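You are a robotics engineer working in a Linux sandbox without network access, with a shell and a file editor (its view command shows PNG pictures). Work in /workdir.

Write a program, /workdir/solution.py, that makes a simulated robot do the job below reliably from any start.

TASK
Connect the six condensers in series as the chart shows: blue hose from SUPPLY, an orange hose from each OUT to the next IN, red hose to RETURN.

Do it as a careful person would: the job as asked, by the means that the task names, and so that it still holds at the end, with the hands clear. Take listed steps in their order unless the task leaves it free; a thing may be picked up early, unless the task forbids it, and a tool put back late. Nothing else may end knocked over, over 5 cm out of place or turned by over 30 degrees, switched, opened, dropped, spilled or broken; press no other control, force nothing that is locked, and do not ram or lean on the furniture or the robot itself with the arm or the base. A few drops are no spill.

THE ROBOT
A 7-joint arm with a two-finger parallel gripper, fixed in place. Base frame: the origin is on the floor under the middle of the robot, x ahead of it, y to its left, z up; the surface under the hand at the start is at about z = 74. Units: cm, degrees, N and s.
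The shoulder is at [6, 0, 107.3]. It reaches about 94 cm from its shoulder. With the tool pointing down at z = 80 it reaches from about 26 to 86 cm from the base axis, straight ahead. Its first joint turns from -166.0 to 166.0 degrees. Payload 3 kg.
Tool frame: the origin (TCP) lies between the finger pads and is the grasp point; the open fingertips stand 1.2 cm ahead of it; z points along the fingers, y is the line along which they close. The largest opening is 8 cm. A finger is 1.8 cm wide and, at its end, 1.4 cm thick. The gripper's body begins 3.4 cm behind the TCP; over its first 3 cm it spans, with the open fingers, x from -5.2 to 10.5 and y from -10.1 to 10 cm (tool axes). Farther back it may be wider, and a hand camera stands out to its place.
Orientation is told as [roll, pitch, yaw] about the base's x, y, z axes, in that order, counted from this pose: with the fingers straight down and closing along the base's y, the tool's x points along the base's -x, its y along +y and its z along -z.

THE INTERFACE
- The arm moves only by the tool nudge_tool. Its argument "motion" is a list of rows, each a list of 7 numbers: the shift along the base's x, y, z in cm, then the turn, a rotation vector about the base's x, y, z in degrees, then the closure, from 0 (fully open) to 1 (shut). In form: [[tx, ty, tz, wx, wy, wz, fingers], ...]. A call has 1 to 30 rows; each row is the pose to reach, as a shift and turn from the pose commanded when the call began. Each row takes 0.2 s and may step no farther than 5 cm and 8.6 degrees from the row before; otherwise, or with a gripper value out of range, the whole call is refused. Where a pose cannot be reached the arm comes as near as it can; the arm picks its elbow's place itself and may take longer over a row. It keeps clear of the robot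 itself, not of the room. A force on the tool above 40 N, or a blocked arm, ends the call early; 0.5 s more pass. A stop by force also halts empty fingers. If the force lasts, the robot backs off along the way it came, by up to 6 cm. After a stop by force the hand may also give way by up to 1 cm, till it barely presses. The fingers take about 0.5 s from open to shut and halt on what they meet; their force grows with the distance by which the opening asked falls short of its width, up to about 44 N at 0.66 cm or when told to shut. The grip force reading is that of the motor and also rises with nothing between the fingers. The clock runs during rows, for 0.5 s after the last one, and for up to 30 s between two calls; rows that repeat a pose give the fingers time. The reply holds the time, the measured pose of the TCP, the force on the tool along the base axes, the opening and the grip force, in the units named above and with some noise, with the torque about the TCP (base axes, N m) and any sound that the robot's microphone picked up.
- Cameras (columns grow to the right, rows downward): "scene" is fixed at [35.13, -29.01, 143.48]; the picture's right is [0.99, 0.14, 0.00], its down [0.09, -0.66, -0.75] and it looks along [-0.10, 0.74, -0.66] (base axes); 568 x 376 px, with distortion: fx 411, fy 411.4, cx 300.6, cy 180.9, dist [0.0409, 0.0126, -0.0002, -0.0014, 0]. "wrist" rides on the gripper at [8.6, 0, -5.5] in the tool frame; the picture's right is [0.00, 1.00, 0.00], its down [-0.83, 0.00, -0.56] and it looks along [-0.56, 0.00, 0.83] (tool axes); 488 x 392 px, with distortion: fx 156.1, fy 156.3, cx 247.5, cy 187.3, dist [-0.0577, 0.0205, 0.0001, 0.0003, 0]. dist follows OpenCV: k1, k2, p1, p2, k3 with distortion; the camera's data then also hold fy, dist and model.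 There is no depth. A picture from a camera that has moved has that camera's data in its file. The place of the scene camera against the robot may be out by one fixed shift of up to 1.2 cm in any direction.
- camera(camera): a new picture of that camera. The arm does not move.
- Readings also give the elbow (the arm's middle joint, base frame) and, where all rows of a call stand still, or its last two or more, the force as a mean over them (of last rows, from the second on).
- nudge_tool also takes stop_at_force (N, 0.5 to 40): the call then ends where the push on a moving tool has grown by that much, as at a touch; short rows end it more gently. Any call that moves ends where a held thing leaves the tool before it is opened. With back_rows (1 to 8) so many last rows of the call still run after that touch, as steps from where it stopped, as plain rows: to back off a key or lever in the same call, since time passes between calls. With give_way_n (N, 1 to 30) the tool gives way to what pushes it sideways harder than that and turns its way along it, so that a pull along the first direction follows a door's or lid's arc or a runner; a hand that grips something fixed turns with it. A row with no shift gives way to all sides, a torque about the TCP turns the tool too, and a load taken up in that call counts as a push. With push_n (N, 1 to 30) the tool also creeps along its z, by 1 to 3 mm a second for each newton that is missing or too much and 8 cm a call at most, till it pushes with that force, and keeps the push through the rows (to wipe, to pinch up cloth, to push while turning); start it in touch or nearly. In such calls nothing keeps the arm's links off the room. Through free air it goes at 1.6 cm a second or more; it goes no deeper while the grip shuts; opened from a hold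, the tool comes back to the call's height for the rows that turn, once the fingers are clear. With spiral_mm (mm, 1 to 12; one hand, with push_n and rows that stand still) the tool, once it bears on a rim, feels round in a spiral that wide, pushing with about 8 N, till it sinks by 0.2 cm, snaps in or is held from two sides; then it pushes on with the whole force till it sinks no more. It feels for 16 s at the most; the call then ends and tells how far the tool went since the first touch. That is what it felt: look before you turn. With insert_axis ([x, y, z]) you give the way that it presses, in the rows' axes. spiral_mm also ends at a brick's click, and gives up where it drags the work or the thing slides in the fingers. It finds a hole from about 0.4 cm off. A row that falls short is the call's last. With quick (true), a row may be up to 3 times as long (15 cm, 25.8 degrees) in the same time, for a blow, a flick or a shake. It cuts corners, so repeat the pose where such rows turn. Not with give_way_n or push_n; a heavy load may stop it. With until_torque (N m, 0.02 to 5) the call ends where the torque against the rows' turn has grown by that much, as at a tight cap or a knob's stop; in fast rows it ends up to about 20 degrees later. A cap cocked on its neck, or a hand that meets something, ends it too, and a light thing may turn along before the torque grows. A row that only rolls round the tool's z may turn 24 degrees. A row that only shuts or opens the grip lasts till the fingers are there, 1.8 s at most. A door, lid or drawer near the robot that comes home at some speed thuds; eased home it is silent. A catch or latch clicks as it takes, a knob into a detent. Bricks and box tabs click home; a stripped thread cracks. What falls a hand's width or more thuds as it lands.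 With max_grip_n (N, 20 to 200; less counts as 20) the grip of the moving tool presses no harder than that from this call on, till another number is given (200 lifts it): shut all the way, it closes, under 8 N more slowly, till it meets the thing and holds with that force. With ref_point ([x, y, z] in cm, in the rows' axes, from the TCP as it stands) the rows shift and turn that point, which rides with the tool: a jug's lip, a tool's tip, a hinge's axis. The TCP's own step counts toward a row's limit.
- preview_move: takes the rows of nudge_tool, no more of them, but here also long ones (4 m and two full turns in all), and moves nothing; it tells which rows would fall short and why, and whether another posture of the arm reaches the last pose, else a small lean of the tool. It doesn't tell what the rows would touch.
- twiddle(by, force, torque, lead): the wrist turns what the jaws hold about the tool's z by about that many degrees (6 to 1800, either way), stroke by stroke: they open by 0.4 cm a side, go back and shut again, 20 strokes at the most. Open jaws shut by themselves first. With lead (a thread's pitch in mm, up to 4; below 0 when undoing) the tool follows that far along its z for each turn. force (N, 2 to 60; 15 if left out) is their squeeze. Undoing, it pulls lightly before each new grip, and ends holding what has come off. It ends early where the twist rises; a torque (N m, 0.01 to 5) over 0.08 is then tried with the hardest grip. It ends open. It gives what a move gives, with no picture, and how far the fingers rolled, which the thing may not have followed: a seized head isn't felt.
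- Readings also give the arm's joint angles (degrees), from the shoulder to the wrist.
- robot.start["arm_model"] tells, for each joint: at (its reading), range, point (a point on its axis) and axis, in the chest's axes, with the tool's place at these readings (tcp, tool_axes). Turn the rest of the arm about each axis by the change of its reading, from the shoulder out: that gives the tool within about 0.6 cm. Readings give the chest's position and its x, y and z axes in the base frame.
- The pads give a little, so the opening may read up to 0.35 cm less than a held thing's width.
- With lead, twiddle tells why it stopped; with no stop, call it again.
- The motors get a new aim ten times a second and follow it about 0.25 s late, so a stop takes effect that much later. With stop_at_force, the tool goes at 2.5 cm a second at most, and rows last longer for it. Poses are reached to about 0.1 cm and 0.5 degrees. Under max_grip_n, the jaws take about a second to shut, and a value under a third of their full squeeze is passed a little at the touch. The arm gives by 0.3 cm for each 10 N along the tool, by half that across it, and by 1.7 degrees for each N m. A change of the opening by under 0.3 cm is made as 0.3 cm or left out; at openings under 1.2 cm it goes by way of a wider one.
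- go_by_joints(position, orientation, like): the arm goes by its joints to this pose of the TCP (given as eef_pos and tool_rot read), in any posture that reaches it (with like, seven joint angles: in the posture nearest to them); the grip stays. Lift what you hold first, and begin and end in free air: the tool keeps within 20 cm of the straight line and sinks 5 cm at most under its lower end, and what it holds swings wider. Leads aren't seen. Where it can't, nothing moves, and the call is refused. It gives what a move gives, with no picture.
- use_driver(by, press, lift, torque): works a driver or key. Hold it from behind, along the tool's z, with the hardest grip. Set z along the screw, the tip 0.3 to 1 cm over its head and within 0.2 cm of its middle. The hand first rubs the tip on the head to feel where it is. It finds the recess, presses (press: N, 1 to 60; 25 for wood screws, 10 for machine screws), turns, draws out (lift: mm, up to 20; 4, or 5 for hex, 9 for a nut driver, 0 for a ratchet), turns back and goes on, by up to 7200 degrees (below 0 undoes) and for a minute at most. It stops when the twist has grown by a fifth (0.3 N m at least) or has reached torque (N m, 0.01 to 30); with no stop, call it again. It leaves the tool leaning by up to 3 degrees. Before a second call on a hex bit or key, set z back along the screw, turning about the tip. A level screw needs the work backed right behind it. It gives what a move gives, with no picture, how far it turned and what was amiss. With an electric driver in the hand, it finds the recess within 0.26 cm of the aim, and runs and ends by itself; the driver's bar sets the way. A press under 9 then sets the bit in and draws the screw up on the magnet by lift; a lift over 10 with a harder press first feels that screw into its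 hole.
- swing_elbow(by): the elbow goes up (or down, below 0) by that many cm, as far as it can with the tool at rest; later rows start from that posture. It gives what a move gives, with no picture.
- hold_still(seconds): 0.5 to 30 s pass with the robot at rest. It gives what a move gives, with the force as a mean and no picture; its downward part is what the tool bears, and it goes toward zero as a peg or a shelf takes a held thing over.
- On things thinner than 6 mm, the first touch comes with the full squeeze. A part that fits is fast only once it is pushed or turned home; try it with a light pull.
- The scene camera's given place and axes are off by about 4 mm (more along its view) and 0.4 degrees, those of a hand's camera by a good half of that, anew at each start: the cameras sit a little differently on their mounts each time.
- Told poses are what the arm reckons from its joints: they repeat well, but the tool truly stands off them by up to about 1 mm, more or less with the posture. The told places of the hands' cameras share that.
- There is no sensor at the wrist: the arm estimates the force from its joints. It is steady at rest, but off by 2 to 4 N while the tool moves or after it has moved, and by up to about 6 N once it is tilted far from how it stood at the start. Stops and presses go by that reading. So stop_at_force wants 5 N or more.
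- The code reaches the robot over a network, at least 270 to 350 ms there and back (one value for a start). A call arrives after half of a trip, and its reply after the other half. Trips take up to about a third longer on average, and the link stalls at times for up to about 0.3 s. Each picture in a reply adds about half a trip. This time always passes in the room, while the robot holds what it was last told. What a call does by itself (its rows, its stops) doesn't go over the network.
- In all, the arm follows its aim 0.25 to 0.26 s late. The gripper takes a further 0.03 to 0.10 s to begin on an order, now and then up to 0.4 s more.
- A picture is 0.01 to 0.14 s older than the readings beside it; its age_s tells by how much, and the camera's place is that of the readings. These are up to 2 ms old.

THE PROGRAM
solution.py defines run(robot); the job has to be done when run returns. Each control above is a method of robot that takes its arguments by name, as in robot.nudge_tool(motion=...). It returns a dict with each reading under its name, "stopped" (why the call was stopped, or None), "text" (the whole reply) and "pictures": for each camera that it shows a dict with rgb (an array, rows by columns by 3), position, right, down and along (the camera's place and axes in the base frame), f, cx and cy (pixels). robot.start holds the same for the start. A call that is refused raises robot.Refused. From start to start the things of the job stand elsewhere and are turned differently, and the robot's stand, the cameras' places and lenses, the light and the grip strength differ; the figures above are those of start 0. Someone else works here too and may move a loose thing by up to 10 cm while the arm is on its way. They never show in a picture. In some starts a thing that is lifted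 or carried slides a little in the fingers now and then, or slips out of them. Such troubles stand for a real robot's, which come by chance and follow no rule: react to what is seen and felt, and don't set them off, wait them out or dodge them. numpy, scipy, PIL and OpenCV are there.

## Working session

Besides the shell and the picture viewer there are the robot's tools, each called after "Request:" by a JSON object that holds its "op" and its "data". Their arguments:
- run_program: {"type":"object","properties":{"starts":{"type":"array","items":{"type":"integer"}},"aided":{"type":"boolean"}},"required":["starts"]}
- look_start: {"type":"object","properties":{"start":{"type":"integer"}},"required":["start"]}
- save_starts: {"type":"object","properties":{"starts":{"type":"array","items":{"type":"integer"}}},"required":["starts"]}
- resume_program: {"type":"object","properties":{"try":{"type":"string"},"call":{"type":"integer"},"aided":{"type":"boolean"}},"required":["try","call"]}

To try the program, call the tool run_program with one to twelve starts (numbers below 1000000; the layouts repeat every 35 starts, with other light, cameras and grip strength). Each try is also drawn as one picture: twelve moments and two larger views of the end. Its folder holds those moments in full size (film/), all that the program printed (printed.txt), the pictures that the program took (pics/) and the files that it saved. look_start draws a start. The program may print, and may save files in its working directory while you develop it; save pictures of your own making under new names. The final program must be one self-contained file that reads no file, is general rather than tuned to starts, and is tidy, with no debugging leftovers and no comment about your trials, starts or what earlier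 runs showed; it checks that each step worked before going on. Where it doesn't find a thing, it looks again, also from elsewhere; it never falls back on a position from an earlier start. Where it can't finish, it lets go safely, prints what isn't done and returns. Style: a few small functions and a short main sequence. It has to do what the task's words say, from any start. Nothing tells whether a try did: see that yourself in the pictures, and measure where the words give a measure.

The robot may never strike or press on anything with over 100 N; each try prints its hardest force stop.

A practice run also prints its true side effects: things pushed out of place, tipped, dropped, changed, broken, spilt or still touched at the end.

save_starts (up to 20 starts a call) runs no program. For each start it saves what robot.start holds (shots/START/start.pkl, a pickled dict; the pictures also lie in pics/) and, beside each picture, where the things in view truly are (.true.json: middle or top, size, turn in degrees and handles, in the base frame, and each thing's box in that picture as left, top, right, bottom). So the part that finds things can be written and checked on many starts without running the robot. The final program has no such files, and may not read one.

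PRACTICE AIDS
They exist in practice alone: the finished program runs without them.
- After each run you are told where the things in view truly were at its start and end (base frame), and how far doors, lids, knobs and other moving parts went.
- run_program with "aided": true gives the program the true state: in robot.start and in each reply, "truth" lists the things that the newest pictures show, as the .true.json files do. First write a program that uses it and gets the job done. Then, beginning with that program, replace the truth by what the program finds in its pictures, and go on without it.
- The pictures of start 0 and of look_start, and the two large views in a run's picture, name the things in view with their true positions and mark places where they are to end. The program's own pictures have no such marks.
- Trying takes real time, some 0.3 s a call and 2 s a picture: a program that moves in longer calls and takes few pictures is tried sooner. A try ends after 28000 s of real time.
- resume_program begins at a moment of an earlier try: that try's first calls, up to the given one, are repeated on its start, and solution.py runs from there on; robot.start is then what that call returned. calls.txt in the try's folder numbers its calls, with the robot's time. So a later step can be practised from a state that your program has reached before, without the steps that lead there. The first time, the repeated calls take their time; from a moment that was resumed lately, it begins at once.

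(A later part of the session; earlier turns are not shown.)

```bash
cd /workdir && cat src/e_act.py src/z_debug.py; cat kin.py
```

```text
def set_up(robot):
    """Find the manifold and calibrate the wrist camera on its ports."""
    arm = Arm(robot, find_manifold(robot.start["pictures"].values()))
    arm.go(np.r_[arm.at[:2], max(arm.at[2], 22)], opening=1.3)
    arm.go((np.array([24, -16, 20.0]), hand_frame(0)))
    arm.lower_elbow()
    views = [arm.look_from([u, -15, 14], hand_frame(-10)) for u in (8, 24, 40)]
    arm.bench = find_manifold([view.picture for view in views])
    for point, pitch, yaw in (([40, -5, 12], 5, 25), ([34, -3, 11], 46, 0), ([12, -3, 11], 46, 0), ([8, -5, 12], 5, -25)):
        views.append(arm.look_from(point, hand_frame(pitch, yaw)))
    arm.bench, arm.mount = calibrate(views, arm.bench)
    return arm


def survey(arm, colours):
    """The hoses of these colours that lie loose, and the views that show them."""
    stations = [([u, -14 - 3 * (k % 2), 13], hand_frame(-12 + 18 * (k % 2))) for k, u in enumerate(range(-5, 56, 12))]
    stations = stations[::-1] if arm.at[0] > 25 else stations
    arm.travel(*stations[0], opening=1.3)
    views = [arm.look_from(*station) for station in stations]
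    ends = [find_couplings(views, colour, [-18, -33, -4.7], [68, -3, -1]) for colour in colours]
    return [hose for some in ends for hose in join_ends(views, some)], views


def view_ports(arm, left, right):
    """Views of the ports between two places on the manifold: from the front, well to both sides, and from above."""
    low = [([u, -10.5, 7.5], hand_frame(44)) for u in np.linspace(left - 12, right + 13, round((right - left) / 9) + 4)]
    high = [([u + 6, -10.5, 13], hand_frame(10)) for u in np.arange(right, left - 1, -12)]
    arm.travel(*low[0], opening=1.3)
    return [arm.look_from(*station) for station in low + high]


def pitch_of(held):
    return np.degrees(np.arctan2(held.axis[0], held.axis[2]))


def tip_of(held):
    return held.centre + 2.02 * held.axis


def close_in(arm, grasp):
    """Go in from the stand-off; False if something was in the way."""
    if not arm.go(grasp.point - 0.6 * grasp.way, step=0.5, stop_at_force=12):
        return False
    if not grasp.on_table:
        arm.go(grasp.point, step=0.3, stop_at_force=8)
    elif not arm.go(grasp.point + 0.5 * grasp.way, step=0.1, stop_at_force=6):
        note('touch', f1((arm.at - grasp.point) @ grasp.way))  # DEBUG
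        arm.go(arm.at - 0.1 * grasp.way, rest=1)
    return True


def let_go(arm, way, opening):
    """Open the fingers and back out."""
    arm.go(opening=opening, rest=2)
    arm.go(arm.at - 2 * way, arm.at - 8 * way, step=1.5)


def held_as(arm, end):
    """A coupling between the shut fingers, in the tool frame."""
    return end._replace(centre=(end.centre - arm.at) @ arm.frame * [1, 0, 1], axis=unit(end.axis @ arm.frame * [1, 0, 1]))


def as_gripped(end):
    """A coupling that stands on its tip is stood upright sideways by the fingers."""
    return end._replace(axis=unit(end.axis * [0.3, 1, 1])) if end.axis[2] < -0.8 else end


def firm(held):
    """Whether a coupling lies in the fingers well enough to be plugged in."""
    return 22 < pitch_of(held) < 68 and tip_of(held) @ held.axis > 1.95 and np.cross(held.axis, held.centre)[1] > -1.3


def take(arm, target, balls, views):
    """Grasp a coupling for plugging, after a close look if there are views of it; True if it is held."""
    seen = planned = as_gripped(target)
    grasp = next((g for g in plan_grasps(planned, balls, TILTS)[:24:3] if g.cost < 3 and arm.reaches((g.point, g.frame))), None)
    if grasp is None:
        return False
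    note('grasp', f1(grasp.cost), f1(grasp.point), f1(grasp.frame[:, 2]), f1(grasp.way), grasp.opening, grasp.on_table)  # DEBUG
    arm.travel(grasp.point - 7 * grasp.way, grasp.frame, opening=grasp.opening)
    arm.go((grasp.point - 3 * grasp.way, grasp.frame), step=1.5, rest=1)
    if views:
        seen = look_closer(arm.look(), views, target, grasp.way)
    if seen is not None:
        seen = as_gripped(seen)
        spin = Rotation.align_vectors([seen.axis], [planned.axis])[0].as_matrix()
        grasp = grasp._replace(point=seen.centre + spin @ (grasp.point - planned.centre), frame=spin @ grasp.frame, way=spin @ grasp.way)
    for again in (True, False) if seen is not None else ():
        arm.go((grasp.point - 1.8 * grasp.way, grasp.frame), opening=grasp.opening, step=1.0, rest=1)
        if not (close_in(arm, grasp) and arm.grip()):
            break
        arm.held = held = held_as(arm, seen)
        note('held', f1(held.centre), f1(held.axis))  # DEBUG
        if target.centre[2] > -1.5:
            return True
        arm.held = in_hand([arm.look(hide_hand=False)], arm.at, arm.frame, held, 0.03)
        slid = (arm.held.centre - held.centre) @ held.axis
        if firm(arm.held) and (slid > -0.25 or not again):
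            return True
        arm.go(opening=grasp.opening, rest=1)
        grasp, seen = grasp._replace(point=grasp.point + 1.2 * slid * seen.axis), seen._replace(centre=seen.centre + 1.2 * slid * seen.axis)
    let_go(arm, grasp.way, grasp.opening)
    return False


def drag(arm, hose, hoses, avoid):
    """Drag a hose to a free place on the table, drawing its ends apart on the last stretch."""
    grasps = handles(hose, hose_balls(hoses, hose))[:6]
    for grasp, place in grasps[len(avoid) // 2:] + grasps[:len(avoid) // 2]:
        end = min(hose.ends, key=lambda end: np.linalg.norm(end.centre - place.centre))
        spin, shift = free_place(hose, end, [other for other in hoses if other is not hose], avoid)
        goal, frame = end.centre + shift + spin @ (grasp.point - end.centre), spin @ grasp.frame
        if not arm.reaches((grasp.point, grasp.frame), (goal, frame)):
            continue
        note('drag', f1(grasp.cost), f1(place.centre), f1(place.score), f1(goal))  # DEBUG
        arm.travel(grasp.point + 8 * UP, grasp.frame, opening=grasp.opening)
        arm.go((grasp.point - 2 * grasp.way, grasp.frame), step=1.5, rest=1)
        if close_in(arm, grasp) and arm.go(opening=0, max_grip_n=20) and arm.gap > 0.3:
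            goal[2] = arm.at[2] - max(place.centre[2] - LYING, 0)
            near, far = sorted(hose.line[[0, -1]], key=lambda point: np.linalg.norm(point - place.centre))
            apart = spin @ unit((near - far) * [1, 1, 0]) * np.clip(6 - np.linalg.norm(near - far), 0, 3) * 1.5
            arm.go(arm.at + 4 * UP, (goal - apart + 3 * UP, frame), goal + 0.8 * UP, step=1.5)
            arm.go(goal + 0.1 * UP, step=0.5, stop_at_force=6)
        let_go(arm, -UP, max(2.2, arm.gap + 0.8))
        return


def tip_at(held, point, yaw, pitch=None):
    """The hand's pose that brings the held coupling's tip to a point, upright unless a pitch is given."""
    frame = hand_frame(min(pitch_of(held), 54) if pitch is None else pitch, yaw)
    return np.array(point, float) - frame @ tip_of(held), frame


def at_port(port, yaw, height=1.75):
    """The hand's pose for holding a coupling that stands in a port."""
    return turn(UP, yaw) @ [0, -0.65, height] + [PORTS[port], 0, 0], hand_frame(48, yaw)


def inspect(arm, port, yaw, height, twice):
    """See how the coupling lies in the fingers: over the port, and first before the blue manifold if `twice`."""
    views, over, held = [], [PORTS[port], 0, height], arm.held
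    if twice:
        front = [PORTS[[port, port ^ 1]].mean(), -9, height]
        arm.go(tip_at(held, over, yaw), tip_at(held, front, yaw), tip_at(held, [*front[:2], 1.5], yaw, 12), step=2.0, rest=2)
        views.append(arm.look(hide_hand=False))
        arm.go(tip_at(held, front, yaw), step=2.0)
    arm.go(tip_at(held, over, yaw), step=1.2, rest=2)
    views.append(arm.look(hide_hand=False))
    arm.held = in_hand(views, arm.at, arm.frame, held, 0.04 if twice else 0.1)


def find_hole(arm, touch, frame, yaw):
    """Set the tip down around the place where the port should be, till it sinks in; the height last aimed at, or None."""
    for offset in POKES @ turn(UP, yaw).T[:2]:
        if not arm.go((touch + offset + 0.5 * UP, frame), step=0.3, rest=1) or np.linalg.norm(arm.at - touch - offset) > 0.9:
            return None
        arm.go(arm.at - 1.1 * UP, step=0.15, rest=2)
        note('poke', f1(offset), f1(arm.at - touch))  # DEBUG
        level, sent = arm.at[2], 1.1
        if level < touch[2] - 0.17:
            sent += 0.7
            if not arm.go(arm.at - 0.7 * UP, step=0.12, rest=2) or arm.at[2] < level - 0.13:
                return touch[2] - 1.3
        rise = np.clip(level - touch[2] + 0.03, -0.4, 0.5)
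        touch = touch + rise * UP
        arm.go(arm.at + (sent + rise) * UP, step=0.4)
    return None


def push_home(arm, port, yaw, aim):
    """Push on into the port; if the coupling sticks, take it higher up and rock it. True once it has clicked home."""
    clicks, pushes = arm.clicks, [(0.55, 0)]
    for again in (True, True, False):
        for deeper, rock in pushes:
            frame, deeper = turn(arm.frame[:, 1], -rock) @ arm.frame, min(deeper, aim - 0.55)
            free = arm.go((arm.at + (arm.frame - frame) @ tip_of(arm.held) - deeper * UP, frame), step=0.12, rest=2)
            aim = aim - deeper if free else arm.at[2]
            note('push', f1(aim), f1(arm.at[2]))  # DEBUG
            if arm.clicks > clicks or not free:
                break
        arm.go(arm.at + (arm.at[2] - aim - 0.15) * UP, step=0.4)
        if arm.clicks > clicks or not again or arm.gap < 0.9:
            break
        note('EV regrip')  # DEBUG
        arm.go(opening=1.7, rest=1)
        arm.go(at_port(port, yaw, 2.4), step=0.3, rest=1)
        if not arm.grip():
            break
        arm.held = held_as(arm, seated(port)._replace(centre=np.array([PORTS[port], 0, 1.6])))
        aim, pushes = arm.at[2], [(1.1, 0), (0.35, 0), (0.1, 4), (0.1, -8), (0.1, 8)]
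    return arm.clicks > clicks


def plug(arm, port, yaw, height):
    """Bring the held coupling over the port at this height, feel for the hole and push; True once it has clicked home."""
    for attempt in range(3):
        inspect(arm, port, yaw, height, attempt > 0)
        if arm.gap < 0.9 or attempt and not firm(arm.held):
            break
        touch, frame = tip_at(arm.held, [PORTS[port], 0, 0], yaw, min(pitch_of(arm.held) + 1, 58))
        clicks, pops = arm.clicks, arm.pops
        arm.go((touch + UP, frame), step=1.0)
        aim = find_hole(arm, touch, frame, yaw)
        if aim is not None and arm.clicks == clicks:
            push_home(arm, port, yaw, aim)
        if arm.clicks - clicks > arm.pops - pops:
            return True
        arm.go(arm.at + 1.8 * UP, step=0.5)
    return False


def lay_down(arm, spot):
    """Carry a hose away from the manifold and put it on the table, tips toward the robot."""
    frame = hand_frame(pitch_of(arm.held) - 90)
    point = np.r_[spot, LYING + 0.3] - frame @ arm.held.centre
    arm.go(np.r_[arm.at[:2], max(arm.at[2], 12)], np.array([arm.at[0], -14, max(arm.at[2], 12)]), step=2.0)
    arm.go((point + [0, 4, 14], frame), point + [0, 3, 6], step=2.5)
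    arm.go(point, step=1.0, stop_at_force=8)
    let_go(arm, -UP, max(2.4, arm.gap + 1))


def plug_first(arm, port, yaw):
    """Plug in a hose that hangs by one end, coming in low so that the free end trails toward the robot."""
    way = [(np.clip(arm.at[0], 0, 50), -14, 11)] + [turn(UP, yaw) @ [0, n, z] + [PORTS[port], 0, 0] for n, z in ((-14, 11), (-10, 7), (-10, 1.5), (-2, 1.5))]
    poses = [tip_at(arm.held, point, yaw) for point in way]
    return (arm.go(np.r_[arm.at[:2], 10], step=2.0) and arm.go(*poses[:2], step=2.5) and arm.go(*poses[2:], step=1.5)
            and plug(arm, port, yaw, 1.5))


def spin_in_port(arm, port, yaw, strokes):
    """Turn the held coupling round in its port, stroke by stroke, and let go; a stroke is a pair of the hand's yaws."""
    for start, end in strokes:
        arm.go(opening=2.0, rest=1)
        arm.go(*[at_port(port, step) for step in np.linspace(yaw, start, 9)], rest=1)
        arm.go(opening=0, max_grip_n=20)
        arm.go(*[at_port(port, step) for step in np.linspace(start, end, 9)[1:]])
        yaw = end
    arm.go(opening=2.6, rest=1)
    let_go(arm, turn(UP, yaw) @ unit([0, 1, -0.15]), 2.6)


class Job:
    """The ports that are plugged, and what has been tried for the next one."""

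    def __init__(self, arm):
        self.arm, self.plugged, self.tried, self.spot = arm, set(), [], np.array([24.0, -19])
        self.misses = self.resets = 0

    def tried_near(self, ends):
        return [spot for spot in self.tried if any(np.linalg.norm(end.centre - spot) < 1.5 for end in ends)]

    def choose(self, hoses, port):
        """The hose to work on next, and its coupling if that can be taken for plugging as it lies."""
        choices = []
        for hose in (hose for hose in hoses if hose.colour == seated(port).colour):
            balls, failures = hose_balls(hoses, hose), len(self.tried_near(hose.ends))
            base = 0.8 * (len(hose.ends) < 2) + failures + 0.03 * hose.ends[0].centre[0]
            base += 0.6 * any(lies_over(other, hose) for other in hoses if other is not hose)
            base += hardness(hose)  # DEBUG
            choices.append((base + 1.8 + min([grasp.cost for grasp, _ in handles(hose, balls)] + [9]), hose, None))
            for end in hose.ends:
                doubt = 4 * max(0.62 - end.score, 0) + 0.4 * ((end is left_end(hose)) != self.resets // 2 % 2) + len(self.tried_near([end]))
                for grasp in plan_grasps(end, balls, TILTS, rolls=[0])[:1] if failures < 3 else []:
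                    if grasp.cost + doubt < 1.3 + 0.15 * len(self.tried) and self.arm.reaches((grasp.point, grasp.frame)):
                        choices.append((base + grasp.cost + doubt, hose, end))
        note('choices', [(f1(c[0]), c[2] is not None, f1((c[2] or c[1].ends[0]).centre, 0)) for c in choices])  # DEBUG
        return min(choices, key=lambda choice: choice[0])[1:]

    def start_hose(self, port):
        """Plug one end of a loose hose into this pair of ports, or clear the way for that."""
        arm, colour = self.arm, seated(port).colour
        hoses, views = survey(arm, {seated(k).colour for k in range(len(PORTS)) if k not in self.plugged})
        if not any(hose.colour == colour for hose in hoses):
            return self.fetch(colour, views, [-15, -33, -4.6], [65, -4.5, -2.5]) or self.fetch_stray(colour, 0, PORTS[-1])
        hose, end = self.choose(hoses, port)
        in_the_way = [other for other in hoses if other is not hose and len(self.tried) < 3
                      and (abs(other.line - [PORTS[port] + 2.5, 0, 5]) < [6.5, 5.5, 5.5]).all(1).any()]
        if in_the_way or end is None:
            hose = (in_the_way + [hose])[0]
            drag(arm, hose, hoses, self.tried_near(hose.ends))
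            return self.tried.append(hose.ends[0].centre)
        self.tried.append(end.centre)
        if take(arm, end, hose_balls(hoses, hose), views):
            self.spot = np.clip(end.centre[:2], [0, -22], [52, -17])
            if end is left_end(hose):
                self.seat(port + 1, -15, [(40, -15)] * 2)
            else:
                self.seat(port, 40, [(-10, 40)] * 2)
        return None

    def seat(self, port, yaw, strokes):
        """Plug in the held end of a loose hose and spin it, which swings the free end to the front and any coil to the back."""
        arm, self.misses = self.arm, 0
        note('EV p%d' % port)  # DEBUG
        if plug_first(arm, port, yaw):
            self.plugged.add(port)
            spin_in_port(arm, port, yaw, strokes)
        elif arm.gap > 0.3:
            lay_down(arm, self.spot)
        elif arm.at[1] > -10:
            let_go(arm, unit([0, 1, -0.15]), 2.4)
            self.fetch_stray(seated(port).colour, PORTS[port], PORTS[port])

    def finish_hose(self, port):
        """Plug the free end of the hose in the pair's other port into this one, or else pull that hose out again."""
        arm, middle = self.arm, PORTS[[port, port ^ 1]].mean()
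        views = view_ports(arm, middle + self.misses, middle + self.misses)
        ends = free_ends(views, port ^ 1, [seated(k) for k in self.plugged])
        if ends and take(arm, ends[0], post_balls(self.plugged), views):
            arm.go(arm.at + max(4 - arm.at[2], 1.5) * UP, step=1.5)
            if plug(arm, port, 0, 2.0):
                self.plugged.add(port)
                self.tried, self.resets = [], 0
            elif arm.gap > 0.9:
                arm.go(tip_at(arm.held, [PORTS[port], -5.5, 2], 0), tip_at(arm.held, [PORTS[port], -5.5, -1.5], 0, 30), step=1.0)
            let_go(arm, unit([0, 1, -0.15]), 2.0)
        self.misses += 1 if ends else 2
        if port not in self.plugged and self.misses > 2 and not arm.pops:
            self.unplug(port ^ 1)

    def pinch_and_lift(self, grasp, height, force):
        """Shut the fingers on what is at the grasp and lift it with no more than this force; True if it came along."""
        arm = self.arm
        arm.travel(grasp.point - 7 * grasp.way, grasp.frame, opening=grasp.opening)
        arm.go(grasp.point - 1.8 * grasp.way, step=1.5)
        if close_in(arm, grasp) and (arm.grip() or arm.gap > 0.3):
            if arm.go(arm.at + height * UP, step=0.6, stop_at_force=force, max_grip_n=200):
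                return True
        let_go(arm, grasp.way, max(2.4, arm.gap + 1))
        return False

    def unplug(self, port):
        """Pull the plugged end out again: by turns to come in anew from the front, and to begin over from the table."""
        note('EV unplug')  # DEBUG
        arm, self.resets = self.arm, self.resets + 1
        grasp = plan_grasps(seated(port), post_balls(self.plugged - {port}), TILTS)[0]
        if self.pinch_and_lift(grasp, 9, 28):
            self.plugged.discard(port)
            arm.pops = max(arm.pops - 1, 0)
            arm.held = held_as(arm, seated(port)._replace(centre=seated(port).centre + 9 * UP))
            if self.resets % 2 and arm.gap < 1.35:
                self.seat(port, 0, [(-15, 30)] if port % 2 else [(35, -10)])
            else:
                lay_down(arm, self.spot)

    def fetch(self, colour, views, low, high):
        """Pinch a stretch of loose hose within a box and lay it on the open table; True if one was tried."""
        known = [follow_hose(views, seated(k), HOSE_LENGTH / 2)[0][0] for k in self.plugged]
        strands = find_strands(views, colour, low, high, np.reshape(known, (-1, 3)))
        grasps = pinches([(2 * (1 - strand.score) + len(self.tried_near([strand])), strand) for strand in strands], post_balls(self.plugged))
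        note('EV fetch%d' % len(grasps), [(f1(s.centre, 0), f1(s.score)) for _, s in grasps[:1]])  # DEBUG
        for grasp, strand in grasps[:5]:
            if grasp.cost < 3 and self.arm.reaches((grasp.point, grasp.frame)):
                self.tried.append(strand.centre)
                self.arm.held = Coupling(colour, np.array([0.2, 0, 0.7]), unit([1, 0, 1]), 0)
                if self.pinch_and_lift(grasp, 18, 7):
                    lay_down(self.arm, self.spot)
                return True
        return False

    def fetch_stray(self, colour, left, right):
        """Bring a loose hose that lies on or behind the manifold back to the table."""
        return self.fetch(colour, view_ports(self.arm, left, right), [left - 12, -3.5, 0], [right + 14, 7, 10])

    def check(self):
        """Strike out the ports whose couplings have come out; after a pop, feel for those that the views leave in doubt."""
        arm = self.arm
        views = view_ports(arm, 0, PORTS[max(self.plugged)])
        states = {port: port_state(views, port) for port in sorted(self.plugged, reverse=True)}
        lost = {port for port, state in states.items() if state is False}
        for port in (port for port, state in states.items() if state is None):
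            if len(lost) < arm.pops:
                if not take(arm, seated(port), post_balls(self.plugged), []):
                    lost.add(port)
                else:
                    let_go(arm, unit([0, 1, -0.15]), 2.0)
        note('EV lost%s' % sorted(lost))  # DEBUG
        self.plugged -= lost
        arm.pops = self.misses = 0


def run(robot):
    job = Job(set_up(robot))
    for _ in range(100):
        if job.plugged and (job.arm.pops or len(job.plugged) == len(PORTS)):
            job.check()
        if len(job.plugged) == len(PORTS):
            break
        port = min(set(range(len(PORTS))) - job.plugged)
        note('LINK', port) if not job.tried and port ^ 1 not in job.plugged else None  # DEBUG
        if port ^ 1 in job.plugged:
            job.finish_hose(port)
        else:
            job.start_hose(port)
    job.arm.travel([24, -16, 16], hand_frame(10))
    print("plugged", len(job.plugged))


import pickle, time
LOG = []
def f1(v, k=2): return np.round(np.asarray(v, float), k).tolist()
def note(*a):
    with open('trace.txt', 'a') as f:
        print('#', *a, file=f)
def trace(arm, goal):
    r = arm.reply; e = np.linalg.norm(arm.at - goal[0]); a = np.degrees(Rotation.from_matrix(arm.frame @ goal[1].T).magnitude())
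    force = np.array(r.get("mean force", r["wrist_force"])) @ arm.bench.axes
    with open('trace.txt', 'a') as f:
        print('t', r['time_s'], f1(arm.at), 'e %.2f %.1f' % (e, a), 'F', np.round(force).astype(int).tolist(), 'g', r['finger_gap'], round(r['grasp_force']), 'q', np.round(r['joint angles']).astype(int).tolist(), r.get('heard') or '', r['stopped'] or '', file=f)
def keep(arm, shot):
    p = shot['pictures']['wrist']
    LOG.append(dict(position=np.array(p['position']), truth=shot.get('truth'), origin=arm.bench.origin, yaw=arm.bench.yaw, mount=arm.mount, at=arm.at, frame=arm.frame, gap=arm.reply['finger_gap'], t=arm.reply['time_s']))
    pickle.dump(LOG, open('log.pkl', 'wb'))
    note('pic', len(LOG) - 1, 'wall %d' % (time.time() - T0))
    if time.time() - T0 > CAP:
        raise TimeoutError
def hardness(hose):
    mid = np.mean([e.centre for e in hose.ends], 0)
    return HARD * np.linalg.norm(hose.line - mid, axis=1).max()
T0, CAP, HARD = time.time(), 1900, 0.7
_run = run
def run(robot):
    try:
        _run(robot)
    except TimeoutError:
        print('cap')
exec(open('src/a_core.py').read()); exec(open('src/b_arm.py').read())
import pickle
M=pickle.load(open('shots/0/start.pkl','rb'))['arm_model']
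AX=np.array(M['axis']);PT=np.array(M['point'])+[0,0,107.3];Q0=np.array(M['at']);RG=np.array(M['range'])
def fk(q):
    R=np.eye(3);t=np.zeros(3);P=[];A=[]
    for i in range(7):
        P.append(R@PT[i]+t);A.append(R@AX[i])
        r=turn(AX[i],q[i]-Q0[i]); t=t+R@(PT[i]-r@PT[i]); R=R@r
    return R@(np.array(M['tcp'])+[0,0,107.3])+t,R@np.array(M['tool_axes']).T,np.array(P),np.array(A)
def swivel(q):
    p,R,P,A=fk(q); w=unit(P[5]-P[1]); up=unit(UP-w*(w@UP)); left=np.cross(up,w); e=P[3]-P[1]
    return np.degrees(np.arctan2(e@left,e@up))
def ik(p,R,sw,q):
    def f(q):
        a,B,_,_=fk(q); return np.r_[a-p,Rotation.from_matrix(B@R.T).as_rotvec()*30,(swivel(q)-sw)*.2]
    r=least_squares(f,q,max_nfev=40); return r.x,np.abs(r.fun).max()
def margin(q): return np.minimum(q-RG[:,0],RG[:,1]-q)
if __name__=='__main__':
  for name,b in (('0',Bench([16.25,64.8,78.8],-43.9)),('19',Bench([17,81.4,78.8],-44.9)),('12',Bench([46.5,51.9,78.8],-46.3)),('2',Bench([69.6,46,78.8],-91.6))):
    for sw in (45,65):
      for u in (0,24,47.6):
        p=b.to_base([u,-12,10]); h=np.degrees(np.arctan2(p[1],p[0]-6))
        q=np.array([h+50,45,-60,120,45,60,h-b.yaw-90-30.]); s=''
        for pos,pitch in (([u,-15,-3.3],-38),([u,-12,10],0),([u,-8,11],18),([u,-4,11],35),([u,-1,11],52),([u,-1,1.5],52)):
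            q,e=ik(b.to_base(pos),b.axes@hand_frame(pitch),sw,q)
            if pitch in(-38,52) and pos[2]<5: s+=f' {q.round().astype(int)} m{margin(q).min():.0f} ez{fk(q)[2][3][2]:.0f}'+(' X' if e>.05 else '')
        print(name,sw,u,s)
```

```bash
cd /workdir && diff src_018/e_act.py src/e_act.py; cat sm.py pv.sh sw.py fake.py f2.py mkexp.py; ls; ls runs 2>/dev/null | tail -30
```

```text
43,44c43,44
< def close_on(arm, grasp):
<     """Go in from the stand-off and shut the fingers; False if something was in the way."""
---
> def close_in(arm, grasp):
>     """Go in from the stand-off; False if something was in the way."""
47,51c47
<     if grasp.on_table:
<         if not arm.go(grasp.point + 0.5 * grasp.way, step=0.1, stop_at_force=6):
<             note('touch', f1((arm.at - grasp.point) @ grasp.way))  # DEBUG
<             arm.go(arm.at - 0.1 * grasp.way, rest=1)
<     else:
---
>     if not grasp.on_table:
53c49,51
<     arm.go(opening=0)
---
>     elif not arm.go(grasp.point + 0.5 * grasp.way, step=0.1, stop_at_force=6):
>         note('touch', f1((arm.at - grasp.point) @ grasp.way))  # DEBUG
>         arm.go(arm.at - 0.1 * grasp.way, rest=1)
62a61,65
> def held_as(arm, end):
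>     """A coupling between the shut fingers, in the tool frame."""
>     return end._replace(centre=(end.centre - arm.at) @ arm.frame * [1, 0, 1], axis=unit(end.axis @ arm.frame * [1, 0, 1]))
> 
> 
67a71,75
> def firm(held):
>     """Whether a coupling lies in the fingers well enough to be plugged in."""
>     return 22 < pitch_of(held) < 68 and tip_of(held) @ held.axis > 1.95 and np.cross(held.axis, held.centre)[1] > -1.3
> 
> 
69c77
<     """Grasp a coupling for plugging, after a close look if there are views of it; its pose in the tool frame, or None."""
---
>     """Grasp a coupling for plugging, after a close look if there are views of it; True if it is held."""
73c81
<         return None
---
>         return False
79,81c87
<         if seen is None:
<             let_go(arm, grasp.way, grasp.opening)
<             return None
---
>     if seen is not None:
85c91
<     for again in (True, False):
---
>     for again in (True, False) if seen is not None else ():
87,90c93,95
<         if not (close_on(arm, grasp) and 0.9 < arm.gap < 1.4):
<             let_go(arm, grasp.way, grasp.opening)
<             return None
<         held = seen._replace(centre=(seen.centre - arm.at) @ arm.frame * [1, 0, 1], axis=unit(seen.axis @ arm.frame * [1, 0, 1]))
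---
>         if not (close_in(arm, grasp) and arm.grip()):
>             break
>         arm.held = held = held_as(arm, seen)
93,97c98,102
<             return held
<         found = in_hand([arm.look(hide_hand=False)], arm.at, arm.frame, held, 0.03)
<         slid = (found.centre - held.centre) @ held.axis
<         if slid > -0.25 or not again:
<             return found
---
>             return True
>         arm.held = in_hand([arm.look(hide_hand=False)], arm.at, arm.frame, held, 0.03)
>         slid = (arm.held.centre - held.centre) @ held.axis
>         if firm(arm.held) and (slid > -0.25 or not again):
>             return True
99a105,106
>     let_go(arm, grasp.way, grasp.opening)
>     return False
114c121
<         if close_on(arm, grasp) and arm.gap > 0.3:
---
>         if close_in(arm, grasp) and arm.go(opening=0, max_grip_n=20) and arm.gap > 0.3:
118c125
<             arm.go(arm.at + 2.5 * UP, (goal - apart + 2 * UP, frame), goal + 0.8 * UP, step=1.5)
---
>             arm.go(arm.at + 4 * UP, (goal - apart + 3 * UP, frame), goal + 0.8 * UP, step=1.5)
130,132c137,144
< def inspect(arm, held, port, yaw, height, twice):
<     """Look at the held coupling over the port, and first before the blue manifold if `twice`; its pose and the port's mouth."""
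<     views, mouth = [], np.array([PORTS[port], 0, 0])
---
> def at_port(port, yaw, height=1.75):
>     """The hand's pose for holding a coupling that stands in a port."""
>     return turn(UP, yaw) @ [0, -0.65, height] + [PORTS[port], 0, 0], hand_frame(48, yaw)
> 
> 
> def inspect(arm, port, yaw, height, twice):
>     """See how the coupling lies in the fingers: over the port, and first before the blue manifold if `twice`."""
>     views, over, held = [], [PORTS[port], 0, height], arm.held
135c147
<         arm.go(tip_at(held, mouth + height * UP, yaw), tip_at(held, front, yaw), tip_at(held, [*front[:2], 1.5], yaw, 12), step=2.0, rest=2)
---
>         arm.go(tip_at(held, over, yaw), tip_at(held, front, yaw), tip_at(held, [*front[:2], 1.5], yaw, 12), step=2.0, rest=2)
138c150
<     arm.go(tip_at(held, mouth + height * UP, yaw), step=1.2, rest=2)
---
>     arm.go(tip_at(held, over, yaw), step=1.2, rest=2)
140c152
<     return in_hand(views, arm.at, arm.frame, held, 0.04 if twice else 0.1), mouth + port_shift(views[-1], port)
---
>     arm.held = in_hand(views, arm.at, arm.frame, held, 0.04 if twice else 0.1)
143,145c155,157
< def find_hole(arm, touch, frame):
<     """Set the tip down around the place where the port should be; the height at which it met the port, or None."""
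<     for offset in POKES:
---
> def find_hole(arm, touch, frame, yaw):
>     """Set the tip down around the place where the port should be, till it sinks in; the height last aimed at, or None."""
>     for offset in POKES @ turn(UP, yaw).T[:2]:
150,153c162,169
<         if arm.at[2] < touch[2] - 0.17:
<             return touch[2]
<         touch = touch + max(arm.at[2] - touch[2] - 0.05, 0) * UP
<         arm.go(arm.at + 1.1 * UP, step=0.4)
---
>         level, sent = arm.at[2], 1.1
>         if level < touch[2] - 0.17:
>             sent += 0.7
>             if not arm.go(arm.at - 0.7 * UP, step=0.12, rest=2) or arm.at[2] < level - 0.13:
>                 return touch[2] - 1.3
>         rise = np.clip(level - touch[2] + 0.03, -0.4, 0.5)
>         touch = touch + rise * UP
>         arm.go(arm.at + (sent + rise) * UP, step=0.4)
157,166c173,186
< def push_home(arm, held, level):
<     """Push on into the port, rocking the coupling about its tip if it sticks; True once it has clicked home."""
<     clicks, pops, sent = arm.clicks, arm.pops, 0.6
<     if level < 2.6:
<         arm.go(arm.at - 0.45 * UP, step=0.12, rest=1)
<         arm.go(opening=1.9, rest=1)
<         rise = 2.85 - level
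<         arm.go(arm.at * [1, 1, 0] + 2.3 * UP, step=0.3, rest=1)
<         arm.go(opening=0)
<         held, level = held._replace(centre=held.centre + rise * held.axis), level + rise
---
> def push_home(arm, port, yaw, aim):
>     """Push on into the port; if the coupling sticks, take it higher up and rock it. True once it has clicked home."""
>     clicks, pushes = arm.clicks, [(0.55, 0)]
>     for again in (True, True, False):
>         for deeper, rock in pushes:
>             frame, deeper = turn(arm.frame[:, 1], -rock) @ arm.frame, min(deeper, aim - 0.55)
>             free = arm.go((arm.at + (arm.frame - frame) @ tip_of(arm.held) - deeper * UP, frame), step=0.12, rest=2)
>             aim = aim - deeper if free else arm.at[2]
>             note('push', f1(aim), f1(arm.at[2]))  # DEBUG
>             if arm.clicks > clicks or not free:
>                 break
>         arm.go(arm.at + (arm.at[2] - aim - 0.15) * UP, step=0.4)
>         if arm.clicks > clicks or not again or arm.gap < 0.9:
>             break
168,173c188,190
<     for deeper, rock in ((0.7, 0), (0.55, 0), (0.1, 4), (0.1, -8), (0.1, 8), (0.2, -4)):
<         frame = turn(arm.frame[:, 1], -rock) @ arm.frame
<         free = arm.go((arm.at + (arm.frame - frame) @ tip_of(held) - deeper * UP, frame), step=0.12, rest=2)
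<         sent, depth = sent + deeper, level - arm.at[2]
<         note('push', f1(sent), f1(depth))  # DEBUG
<         if arm.clicks > clicks or not free or depth < 0.25:
---
>         arm.go(opening=1.7, rest=1)
>         arm.go(at_port(port, yaw, 2.4), step=0.3, rest=1)
>         if not arm.grip():
175,177c192,194
<     if free:
<         arm.go(arm.at + (sent - depth - 0.15) * UP, step=0.4)
<     return arm.clicks - clicks > arm.pops - pops
---
>         arm.held = held_as(arm, seated(port)._replace(centre=np.array([PORTS[port], 0, 1.6])))
>         aim, pushes = arm.at[2], [(1.1, 0), (0.35, 0), (0.1, 4), (0.1, -8), (0.1, 8)]
>     return arm.clicks > clicks
180c197
< def plug(arm, held, port, yaw, height):
---
> def plug(arm, port, yaw, height):
182,187c199,204
<     for attempt in range(4):
<         held, mouth = inspect(arm, held, port, yaw, height, attempt > 0)
<         touch, frame = tip_at(held, mouth, yaw, min(pitch_of(held) + 1, 57))
<         if arm.gap < 0.9 or attempt and not (25 < pitch_of(held) < 64 and touch[2] > 2.0):
<             return False
<         clicks = arm.clicks
---
>     for attempt in range(3):
>         inspect(arm, port, yaw, height, attempt > 0)
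>         if arm.gap < 0.9 or attempt and not firm(arm.held):
>             break
>         touch, frame = tip_at(arm.held, [PORTS[port], 0, 0], yaw, min(pitch_of(arm.held) + 1, 58))
>         clicks, pops = arm.clicks, arm.pops
189,190c206,209
<         level = find_hole(arm, touch, frame)
<         if arm.clicks > clicks or level is not None and push_home(arm, held, level):
---
>         aim = find_hole(arm, touch, frame, yaw)
>         if aim is not None and arm.clicks == clicks:
>             push_home(arm, port, yaw, aim)
>         if arm.clicks - clicks > arm.pops - pops:
196c215
< def lay_down(arm, held, spot):
---
> def lay_down(arm, spot):
198,199c217,218
<     frame = hand_frame(pitch_of(held) - 90)
<     point = np.r_[spot, LYING + 0.3] - frame @ held.centre
---
>     frame = hand_frame(pitch_of(arm.held) - 90)
>     point = np.r_[spot, LYING + 0.3] - frame @ arm.held.centre
206c225
< def plug_first(arm, held, port):
---
> def plug_first(arm, port, yaw):
208,218c227,242
<     yaw, u = (8, PORTS[port]) if port % 2 else (-10, min(PORTS[port] + 2.5, 43.5))
<     if not (arm.go(arm.at + 8 * UP, step=2.0)
<             and arm.go(tip_at(held, [np.clip(arm.at[0], 0, 50), -14, 11], yaw), tip_at(held, [u, -12, 11], yaw), step=2.5)
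<             and arm.go(tip_at(held, [u, -9, 8], yaw), tip_at(held, [u, -9, 1.2], yaw), tip_at(held, [u, -2, 1.2], yaw), step=1.5)
<             and plug(arm, held, port, yaw, 1.2)):
<         return False
<     arm.go(opening=1.9, rest=2)
<     aside = 0.5 * arm.frame[:, 1] * np.sign(arm.frame[0, 1])
<     arm.go(arm.at + 0.4 * UP, arm.at + 0.4 * UP + aside, opening=2.9, rest=1)
<     let_go(arm, turn(UP, yaw) @ unit([0, 1, -0.15]), 2.9)
<     return True
---
>     way = [(np.clip(arm.at[0], 0, 50), -14, 11)] + [turn(UP, yaw) @ [0, n, z] + [PORTS[port], 0, 0] for n, z in ((-14, 11), (-10, 7), (-10, 1.5), (-2, 1.5))]
>     poses = [tip_at(arm.held, point, yaw) for point in way]
>     return (arm.go(np.r_[arm.at[:2], 10], step=2.0) and arm.go(*poses[:2], step=2.5) and arm.go(*poses[2:], step=1.5)
>             and plug(arm, port, yaw, 1.5))
> 
> 
> def spin_in_port(arm, port, yaw, strokes):
>     """Turn the held coupling round in its port, stroke by stroke, and let go; a stroke is a pair of the hand's yaws."""
>     for start, end in strokes:
>         arm.go(opening=2.0, rest=1)
>         arm.go(*[at_port(port, step) for step in np.linspace(yaw, start, 9)], rest=1)
>         arm.go(opening=0, max_grip_n=20)
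>         arm.go(*[at_port(port, step) for step in np.linspace(start, end, 9)[1:]])
>         yaw = end
>     arm.go(opening=2.6, rest=1)
>     let_go(arm, turn(UP, yaw) @ unit([0, 1, -0.15]), 2.6)
236a261
>             base += 0.6 * any(lies_over(other, hose) for other in hoses if other is not hose)
240c265
<                 doubt = 4 * max(0.62 - end.score, 0) + 0.5 * ((end is left_end(hose)) == self.resets % 2) + len(self.tried_near([end]))
---
>                 doubt = 4 * max(0.62 - end.score, 0) + 0.4 * ((end is left_end(hose)) != self.resets // 2 % 2) + len(self.tried_near([end]))
249,253c274,277
<         hoses, views = survey(self.arm, {seated(k).colour for k in range(len(PORTS)) if k not in self.plugged})
<         if not any(hose.colour == seated(port).colour for hose in hoses):
<             return self.fetch(seated(port).colour, 0, PORTS[-1])
<         in_the_way = [hose for hose in hoses if (abs(hose.line - [PORTS[port] + 3.5, -1, 4]) < [8, 7, 6.5]).all(1).any()
<                       and len(self.tried_near(hose.ends)) < 2 and len(self.tried) < 6]
---
>         arm, colour = self.arm, seated(port).colour
>         hoses, views = survey(arm, {seated(k).colour for k in range(len(PORTS)) if k not in self.plugged})
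>         if not any(hose.colour == colour for hose in hoses):
>             return self.fetch(colour, views, [-15, -33, -4.6], [65, -4.5, -2.5]) or self.fetch_stray(colour, 0, PORTS[-1])
255,258c279,283
<         others = [other for other in in_the_way if other is not hose]
<         if others or end is None:
<             hose = (others + [hose])[0]
<             drag(self.arm, hose, hoses, self.tried_near(hose.ends) + [np.array([PORTS[port] + 3.5, -15, LYING])] * bool(others))
---
>         in_the_way = [other for other in hoses if other is not hose and len(self.tried) < 3
>                       and (abs(other.line - [PORTS[port] + 2.5, 0, 5]) < [6.5, 5.5, 5.5]).all(1).any()]
>         if in_the_way or end is None:
>             hose = (in_the_way + [hose])[0]
>             drag(arm, hose, hoses, self.tried_near(hose.ends))
261,264c286,296
<         held, port = take(self.arm, end, hose_balls(hoses, hose), views), port + (end is not left_end(hose))
<         if held is None:
<             return None
<         self.spot, self.misses = np.clip(end.centre[:2], [0, -22], [52, -17]), 0
---
>         if take(arm, end, hose_balls(hoses, hose), views):
>             self.spot = np.clip(end.centre[:2], [0, -22], [52, -17])
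>             if end is left_end(hose):
>                 self.seat(port + 1, -15, [(40, -15)] * 2)
>             else:
>                 self.seat(port, 40, [(-10, 40)] * 2)
>         return None
> 
>     def seat(self, port, yaw, strokes):
>         """Plug in the held end of a loose hose and spin it, which swings the free end to the front and any coil to the back."""
>         arm, self.misses = self.arm, 0
266c298
<         if plug_first(self.arm, held, port):
---
>         if plug_first(arm, port, yaw):
268,273c300,305
<         elif self.arm.gap > 0.3:
<             lay_down(self.arm, held, self.spot)
<         elif self.arm.at[1] > -10:
<             let_go(self.arm, unit([0, 1, -0.15]), 2.4)
<             self.fetch(end.colour, PORTS[port], PORTS[port])
<         return None
---
>             spin_in_port(arm, port, yaw, strokes)
>         elif arm.gap > 0.3:
>             lay_down(arm, self.spot)
>         elif arm.at[1] > -10:
>             let_go(arm, unit([0, 1, -0.15]), 2.4)
>             self.fetch_stray(seated(port).colour, PORTS[port], PORTS[port])
280,281c312
<         held = take(arm, ends[0], post_balls(self.plugged), views) if ends else None
<         if held is not None:
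---
>         if ends and take(arm, ends[0], post_balls(self.plugged), views):
283c314
<             if plug(arm, held, port, 0, 2.5):
---
>             if plug(arm, port, 0, 2.0):
287c318
<                 arm.go(tip_at(held, [PORTS[port], -5.5, 2], 0), tip_at(held, [PORTS[port], -5.5, -1.5], 0, 30), step=1.0)
---
>                 arm.go(tip_at(arm.held, [PORTS[port], -5.5, 2], 0), tip_at(arm.held, [PORTS[port], -5.5, -1.5], 0, 30), step=1.0)
290c321
<         if port not in self.plugged and self.misses > 3 and not arm.pops:
---
>         if port not in self.plugged and self.misses > 2 and not arm.pops:
293,294c324,325
<     def carry_off(self, grasp, force):
<         """Pinch the hose at the grasp, lift it with no more than this force, and lay it on the table."""
---
>     def pinch_and_lift(self, grasp, height, force):
>         """Shut the fingers on what is at the grasp and lift it with no more than this force; True if it came along."""
297,302c328,333
<         arm.go(grasp.point, step=0.8, stop_at_force=10)
<         arm.go(opening=0)
<         if arm.gap > 0.3 and arm.go(arm.at + 18 * UP, step=0.6, stop_at_force=force):
<             lay_down(arm, Coupling(ORANGE, np.array([0.2, 0, 0.7]), unit([1, 0, 1]), 0), self.spot)
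<         else:
<             let_go(arm, grasp.way, max(2.4, arm.gap + 1))
---
>         arm.go(grasp.point - 1.8 * grasp.way, step=1.5)
>         if close_in(arm, grasp) and (arm.grip() or arm.gap > 0.3):
>             if arm.go(arm.at + height * UP, step=0.6, stop_at_force=force, max_grip_n=200):
>                 return True
>         let_go(arm, grasp.way, max(2.4, arm.gap + 1))
>         return False
305c336
<         """Pull a hose out by its plugged end, or by the stretch above it, to begin with it anew."""
---
>         """Pull the plugged end out again: by turns to come in anew from the front, and to begin over from the table."""
307,310c338,347
<         post = seated(port)
<         post = post._replace(centre=post.centre + 1.5 * (self.resets % 3) * UP)
<         self.resets += 1
<         self.carry_off(plan_grasps(post, post_balls(self.plugged - {port}), TILTS)[0], 28)
---
>         arm, self.resets = self.arm, self.resets + 1
>         grasp = plan_grasps(seated(port), post_balls(self.plugged - {port}), TILTS)[0]
>         if self.pinch_and_lift(grasp, 9, 28):
>             self.plugged.discard(port)
>             arm.pops = max(arm.pops - 1, 0)
>             arm.held = held_as(arm, seated(port)._replace(centre=seated(port).centre + 9 * UP))
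>             if self.resets % 2 and arm.gap < 1.35:
>                 self.seat(port, 0, [(-15, 30)] if port % 2 else [(35, -10)])
>             else:
>                 lay_down(arm, self.spot)
312,314c349,350
<     def fetch(self, colour, left, right):
<         """Bring a loose hose that lies on or behind the manifold back to the table."""
<         views = view_ports(self.arm, left, right)
---
>     def fetch(self, colour, views, low, high):
>         """Pinch a stretch of loose hose within a box and lay it on the open table; True if one was tried."""
316c352
<         strands = find_strands(views, colour, [left - 12, -3.5, 0], [right + 14, 7, 10], np.reshape(known, (-1, 3)))
---
>         strands = find_strands(views, colour, low, high, np.reshape(known, (-1, 3)))
318c354
<         note('EV fetch%d' % len(grasps))  # DEBUG
---
>         note('EV fetch%d' % len(grasps), [(f1(s.centre, 0), f1(s.score)) for _, s in grasps[:1]])  # DEBUG
320c356
<             if self.arm.reaches((grasp.point, grasp.frame)):
---
>             if grasp.cost < 3 and self.arm.reaches((grasp.point, grasp.frame)):
322,323c358,366
<                 return self.carry_off(grasp, 7)
<         return None
---
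>                 self.arm.held = Coupling(colour, np.array([0.2, 0, 0.7]), unit([1, 0, 1]), 0)
>                 if self.pinch_and_lift(grasp, 18, 7):
>                     lay_down(self.arm, self.spot)
>                 return True
>         return False
> 
>     def fetch_stray(self, colour, left, right):
>         """Bring a loose hose that lies on or behind the manifold back to the table."""
>         return self.fetch(colour, view_ports(self.arm, left, right), [left - 12, -3.5, 0], [right + 14, 7, 10])
333c376
<                 if take(arm, seated(port), post_balls(self.plugged), []) is None:
---
>                 if not take(arm, seated(port), post_balls(self.plugged), []):
import sys,re,glob,ast
run=sys.argv[1]
for d in ([f'runs/{run}_start{s}' for s in sys.argv[2:]] or sorted(glob.glob(f'runs/{run}_start*'),key=lambda d:int(d.split('start')[1]))):
    print('==',d.split('start')[1],end=''); pic=0; wall=0; cand=[]; seats=[]
    def flush():
        global cand,seats
        if seats: print(' V%s:%s'%(pic,''.join(seats)),end=''); seats=[]
        if cand: c=max(cand,key=lambda c:c[1]+.03*max(c[2],-3)); print(' c(%s|%s)'%(','.join(map(str,c[0])),c[1]),end=''); cand=[]
    for l in open(d+'/trace.txt'):
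        if l.startswith('# seat'):
            m=re.match(r'# seat (\d+) (\[.*?\]) (\S+) (\S+)',l); o=eval(m[2]); s=float(m[4])
            seats.append('#' if s>(.58 if m[3]=='True' else .45) and sum(x*x for x in o)**.5<.3 else '.' if m[3]=='True' or s>.55 and o[2]>.45 else '?'); continue
        if l.startswith('# candidate'):
            m=re.match(r'# candidate (\[.*?\]) (\[.*?\]) (\S+) (\S+) (\S+)',l); m[5]=='True' and cand.append((eval(m[1]),float(m[3]),float(m[4]))); continue
        if l.startswith(('# found','# pair')): continue
        flush()
        if l.startswith('# pic'): pic=int(l.split()[2]); wall=l.split()[4]
        elif l.startswith('# LINK'): print('\n L%s@%s'%(l.split()[2],wall),end='')
        elif l.startswith('# drag'): print(' D%d'%pic,end='')
        elif l.startswith('# close'): print(' g%d(%s)'%(pic,l.split()[-1]),end='')
        elif l.startswith('# held'): print('H',end='')
        elif l.startswith('# poke'): print('.',end='')
        elif l.startswith('# REPLUG'): print(' R',end='')
        elif l.startswith('# EV'): print(' '+l[5:].strip(),end='')
        elif l.startswith('t '):
            for k,v in (('snap','S'),('pop','!POP'),('thud','!thud'),('limit at 40','!40N'),('blocked','!blk'),('left the','!slip'),('slipped','!slip')):
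                if k in l: print(v,end='')
    flush(); print(' END@%s'%wall)
# usage: pv.sh run start picfrom picto  - trace between pictures
sed -e 's/ q \[[^]]*\]//; s/, /,/g; s/np.float64//g; s/stopped in row \([0-9]*\): the force on the tool changed.*/STOP/' runs/$1_start$2/trace.txt | awk -v a=$3 -v b=$4 '/^# pic/{p=$3; if(p>=a&&p<=b)print "pic",p; next} p>=a&&p<=b' | grep -v "${SKIP:-^# found\|^# pair\|^# candidate}" | cut -c1-${W:-120}
from kin import *
import re,sys,glob
for d in sorted(glob.glob(f'runs/{sys.argv[1]}_start*'),key=lambda d:int(d.split('start')[1])):
    L=pickle.load(open(d+'/log.pkl','rb')); b=Bench(L[-1]['origin'],L[-1]['yaw'])
    out=[];q=None;n=0;mm=99
    for l in open(d+'/trace.txt'):
        m=re.search(r' q (\[.*?\])',l)
        if m:
            q=np.array(eval(m[1]),float); n+=1; mm=min(mm,margin(q).min())
            if n%22==10: out.append('%d%s'%(swivel(q),'*' if mm<2 else '')); mm=99
    print(d.split('start')[1],np.round(b.to_base([24,0,0])[:2]),round(b.yaw),' '.join(out))
import sys,pickle,glob,os,time,re,traceback
import numpy as np
from lib import load
src=''.join(open(f).read() for f in sorted(glob.glob('src/[a-y]_*.py')))
exec(compile(src,'sol','exec'))
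def trace(*a): pass
def keep(*a): pass
QUIET=('found','pair','short')
def note(*a):
    if a[0] not in QUIET: print('#',*a)
def f1(v, k=2): return np.round(np.asarray(v, float), k).tolist()
def hardness(h): return 0
class Fake:
    class Refused(Exception): pass
    def __init__(s,d,lo,hi):
        L=pickle.load(open(d+'/log.pkl','rb'))
        fs=sorted(glob.glob(d+'/pics/*wrist.png'),key=lambda f:int(os.path.basename(f).split('_')[0]))
        s.fs=fs[-len(L):]; s.L=L; s.range=(lo,hi)
        s.bench=Bench(L[-1]['origin'],L[-1]['yaw']); s.mount=L[-1]['mount']
        s.p=s.bench.to_base([24,-14,16.]); s.R=s.bench.axes@hand_frame(0); s.gap=1.3; s.t=0; s.width=1.15; s.snap=False
        s.start=s.rep()
    def rep(s,**k):
        return dict(eef_pos=s.p.copy(),tool_rot=Rotation.from_matrix(s.R@TOOL_DOWN).as_euler('xyz',degrees=True),finger_gap=s.gap,stopped=None,text='',time_s=s.t,**k)
    def nudge_tool(s,motion,**k):
        m=np.array(motion); assert 1<=len(m)<=30,len(m)
        d=np.diff(np.vstack([np.zeros(7),m]),axis=0)
        assert np.linalg.norm(d[:,:3],axis=1).max()<=5 and np.isfinite(m).all()
        s.p=s.p+m[-1,:3]; s.R=Rotation.from_rotvec(m[-1,3:6],degrees=True).as_matrix()@s.R
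        s.gap=8*(1-m[-1,6]) or s.width; s.t+=.2*len(m)+.5
        z=s.bench.from_base(s.p)[2]
        return s.rep(**({'heard':'snap'} if s.snap and z<1.9 and m[-1,2]<-.4 else {}))
    def preview_move(s,motion): return {}
    def go_by_joints(s,**k): return s.rep()
    def camera(s,camera):
        at=s.bench.from_base(s.p)
        i=min(range(*s.range),key=lambda i:np.linalg.norm(s.L[i]['at']-at)+3*np.linalg.norm(s.L[i]['frame']-s.bench.axes.T@s.R))
        return {'pictures':{'wrist':load(s.fs[i])}}
def mk(d,lo,hi):
    r=Fake(d,lo,hi); arm=Arm(r,r.bench); arm.mount=r.mount; return r,Job(arm)
def attempt(name,f):
    t=time.time(); print('=====',name)
    try: print('->',f())
    except Exception: traceback.print_exc()
    print('%.0f s'%(time.time()-t))
if __name__=='__main__':
    r,j=mk('runs/017_start3',7,16); r.snap=True
    attempt('start',lambda:j.start_hose(0))
    r.range=(14,26); j.plugged={0}
    attempt('finish',lambda:j.finish_hose(1))
    attempt('unplug',lambda:j.unplug(0))
    attempt('check',j.check)
    r.range=(7,13); attempt('fetch',lambda:j.fetch(BLUE,0,5))
    r,j=mk('runs/017_start9',7,13); attempt('drag',lambda:j.start_hose(0)); attempt('drag',lambda:j.start_hose(2))
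    r,j=mk('runs/017_start12',39,45); j.plugged={0,1}; attempt('fetch',lambda:j.fetch(ORANGE,0,5))
from fake import *
r,j=mk('runs/018_start18',13,19); v=[j.arm.look_from([u,-14-3*(k%2),13],hand_frame(-12+18*(k%2))) for k,u in enumerate(range(-5,56,12))]
attempt('table blue',lambda:j.fetch(BLUE,v,[-15,-33,-4.6],[65,-4.5,-2.5]))
r.range=(19,33); attempt('stray blue',lambda:j.fetch_stray(BLUE,0,47.6))
r,j=mk('runs/018_start18',7,13); attempt('start',lambda:j.start_hose(0))
r,j=mk('runs/018_start12',7,13); attempt('start',lambda:j.start_hose(0))
r,j=mk('runs/018_start9',7,16); r.snap=True; attempt('start',lambda:j.start_hose(0))
r.range=(16,23); j.plugged={0}; attempt('finish',lambda:j.finish_hose(1)); j.plugged={0}
attempt('unplug',lambda:j.unplug(0));j.plugged={0};attempt('unplug',lambda:j.unplug(0))
print(firm(Coupling(0,np.array([-.19,0,1.07]),unit([.72,0,.7]),0)),firm(Coupling(0,np.array([-.68,0,1.55]),unit([.72,0,.7]),0)))
import sys,pickle,glob
d,exp=sys.argv[1:3]
L=pickle.load(open(d+'/log.pkl','rb'))
src=''.join(open(f).read() for f in sorted(glob.glob('src/[a-z]_*.py')))
src+='\nORIGIN,YAW,MOUNT=%r,%r,%r\n'%(L[-1]['origin'].tolist(),float(L[-1]['yaw']),L[-1]['mount'].tolist())
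open('solution.py','w').write(src+open(exp).read())
base.py
benches.pkl
cl.py
ds.py
ds2.py
ds3.py
ds4.py
ds5.py
ds6.py
e1.py
e2.py
e3.py
e4.py
e5.py
e6.py
ef.py
ef2.py
ef3.py
ef4.py
ef5.py
ev.sh
exp1.py
exp2.py
exp3.py
f2.py
fake.py
hoses.pkl
hv.py
ih.py
inhand.pkl
kin.py
lib.py
m1.py
m2.py
m3.py
m4.py
mk.sh
mkexp.py
off.py
ov.py
p.out
pb.py
pf.py
pics
ports.pkl
psets.pkl
pv.sh
runs
sheet.py
shots
sm.py
solution.py
sp.py
src
src_015
src_016
src_017
src_018
src_020
start0
sv.py
sv2.py
sw.py
t1.py
t10.py
t11.py
t12.pkl
t12.py
t13.py
t14.py
t15.py
t16.py
t17.py
t18.py
t19.py
t2.py
t3.py
t4.py
t5.py
t6.py
t7.py
t8.py
t9.py
tab.pkl
tr.sh
v
z.py
zc.py
zp.py
zq.py
017_start5
017_start8
017_start9
018_start0
018_start1
018_start10
018_start11
018_start12
018_start13
018_start18
018_start20
018_start22
018_start4
018_start8
018_start9
019_start9
020_start0
020_start1
020_start10
020_start11
020_start12
020_start13
020_start18
020_start20
020_start22
020_start4
020_start8
020_start9
021_start11
022_start11
```

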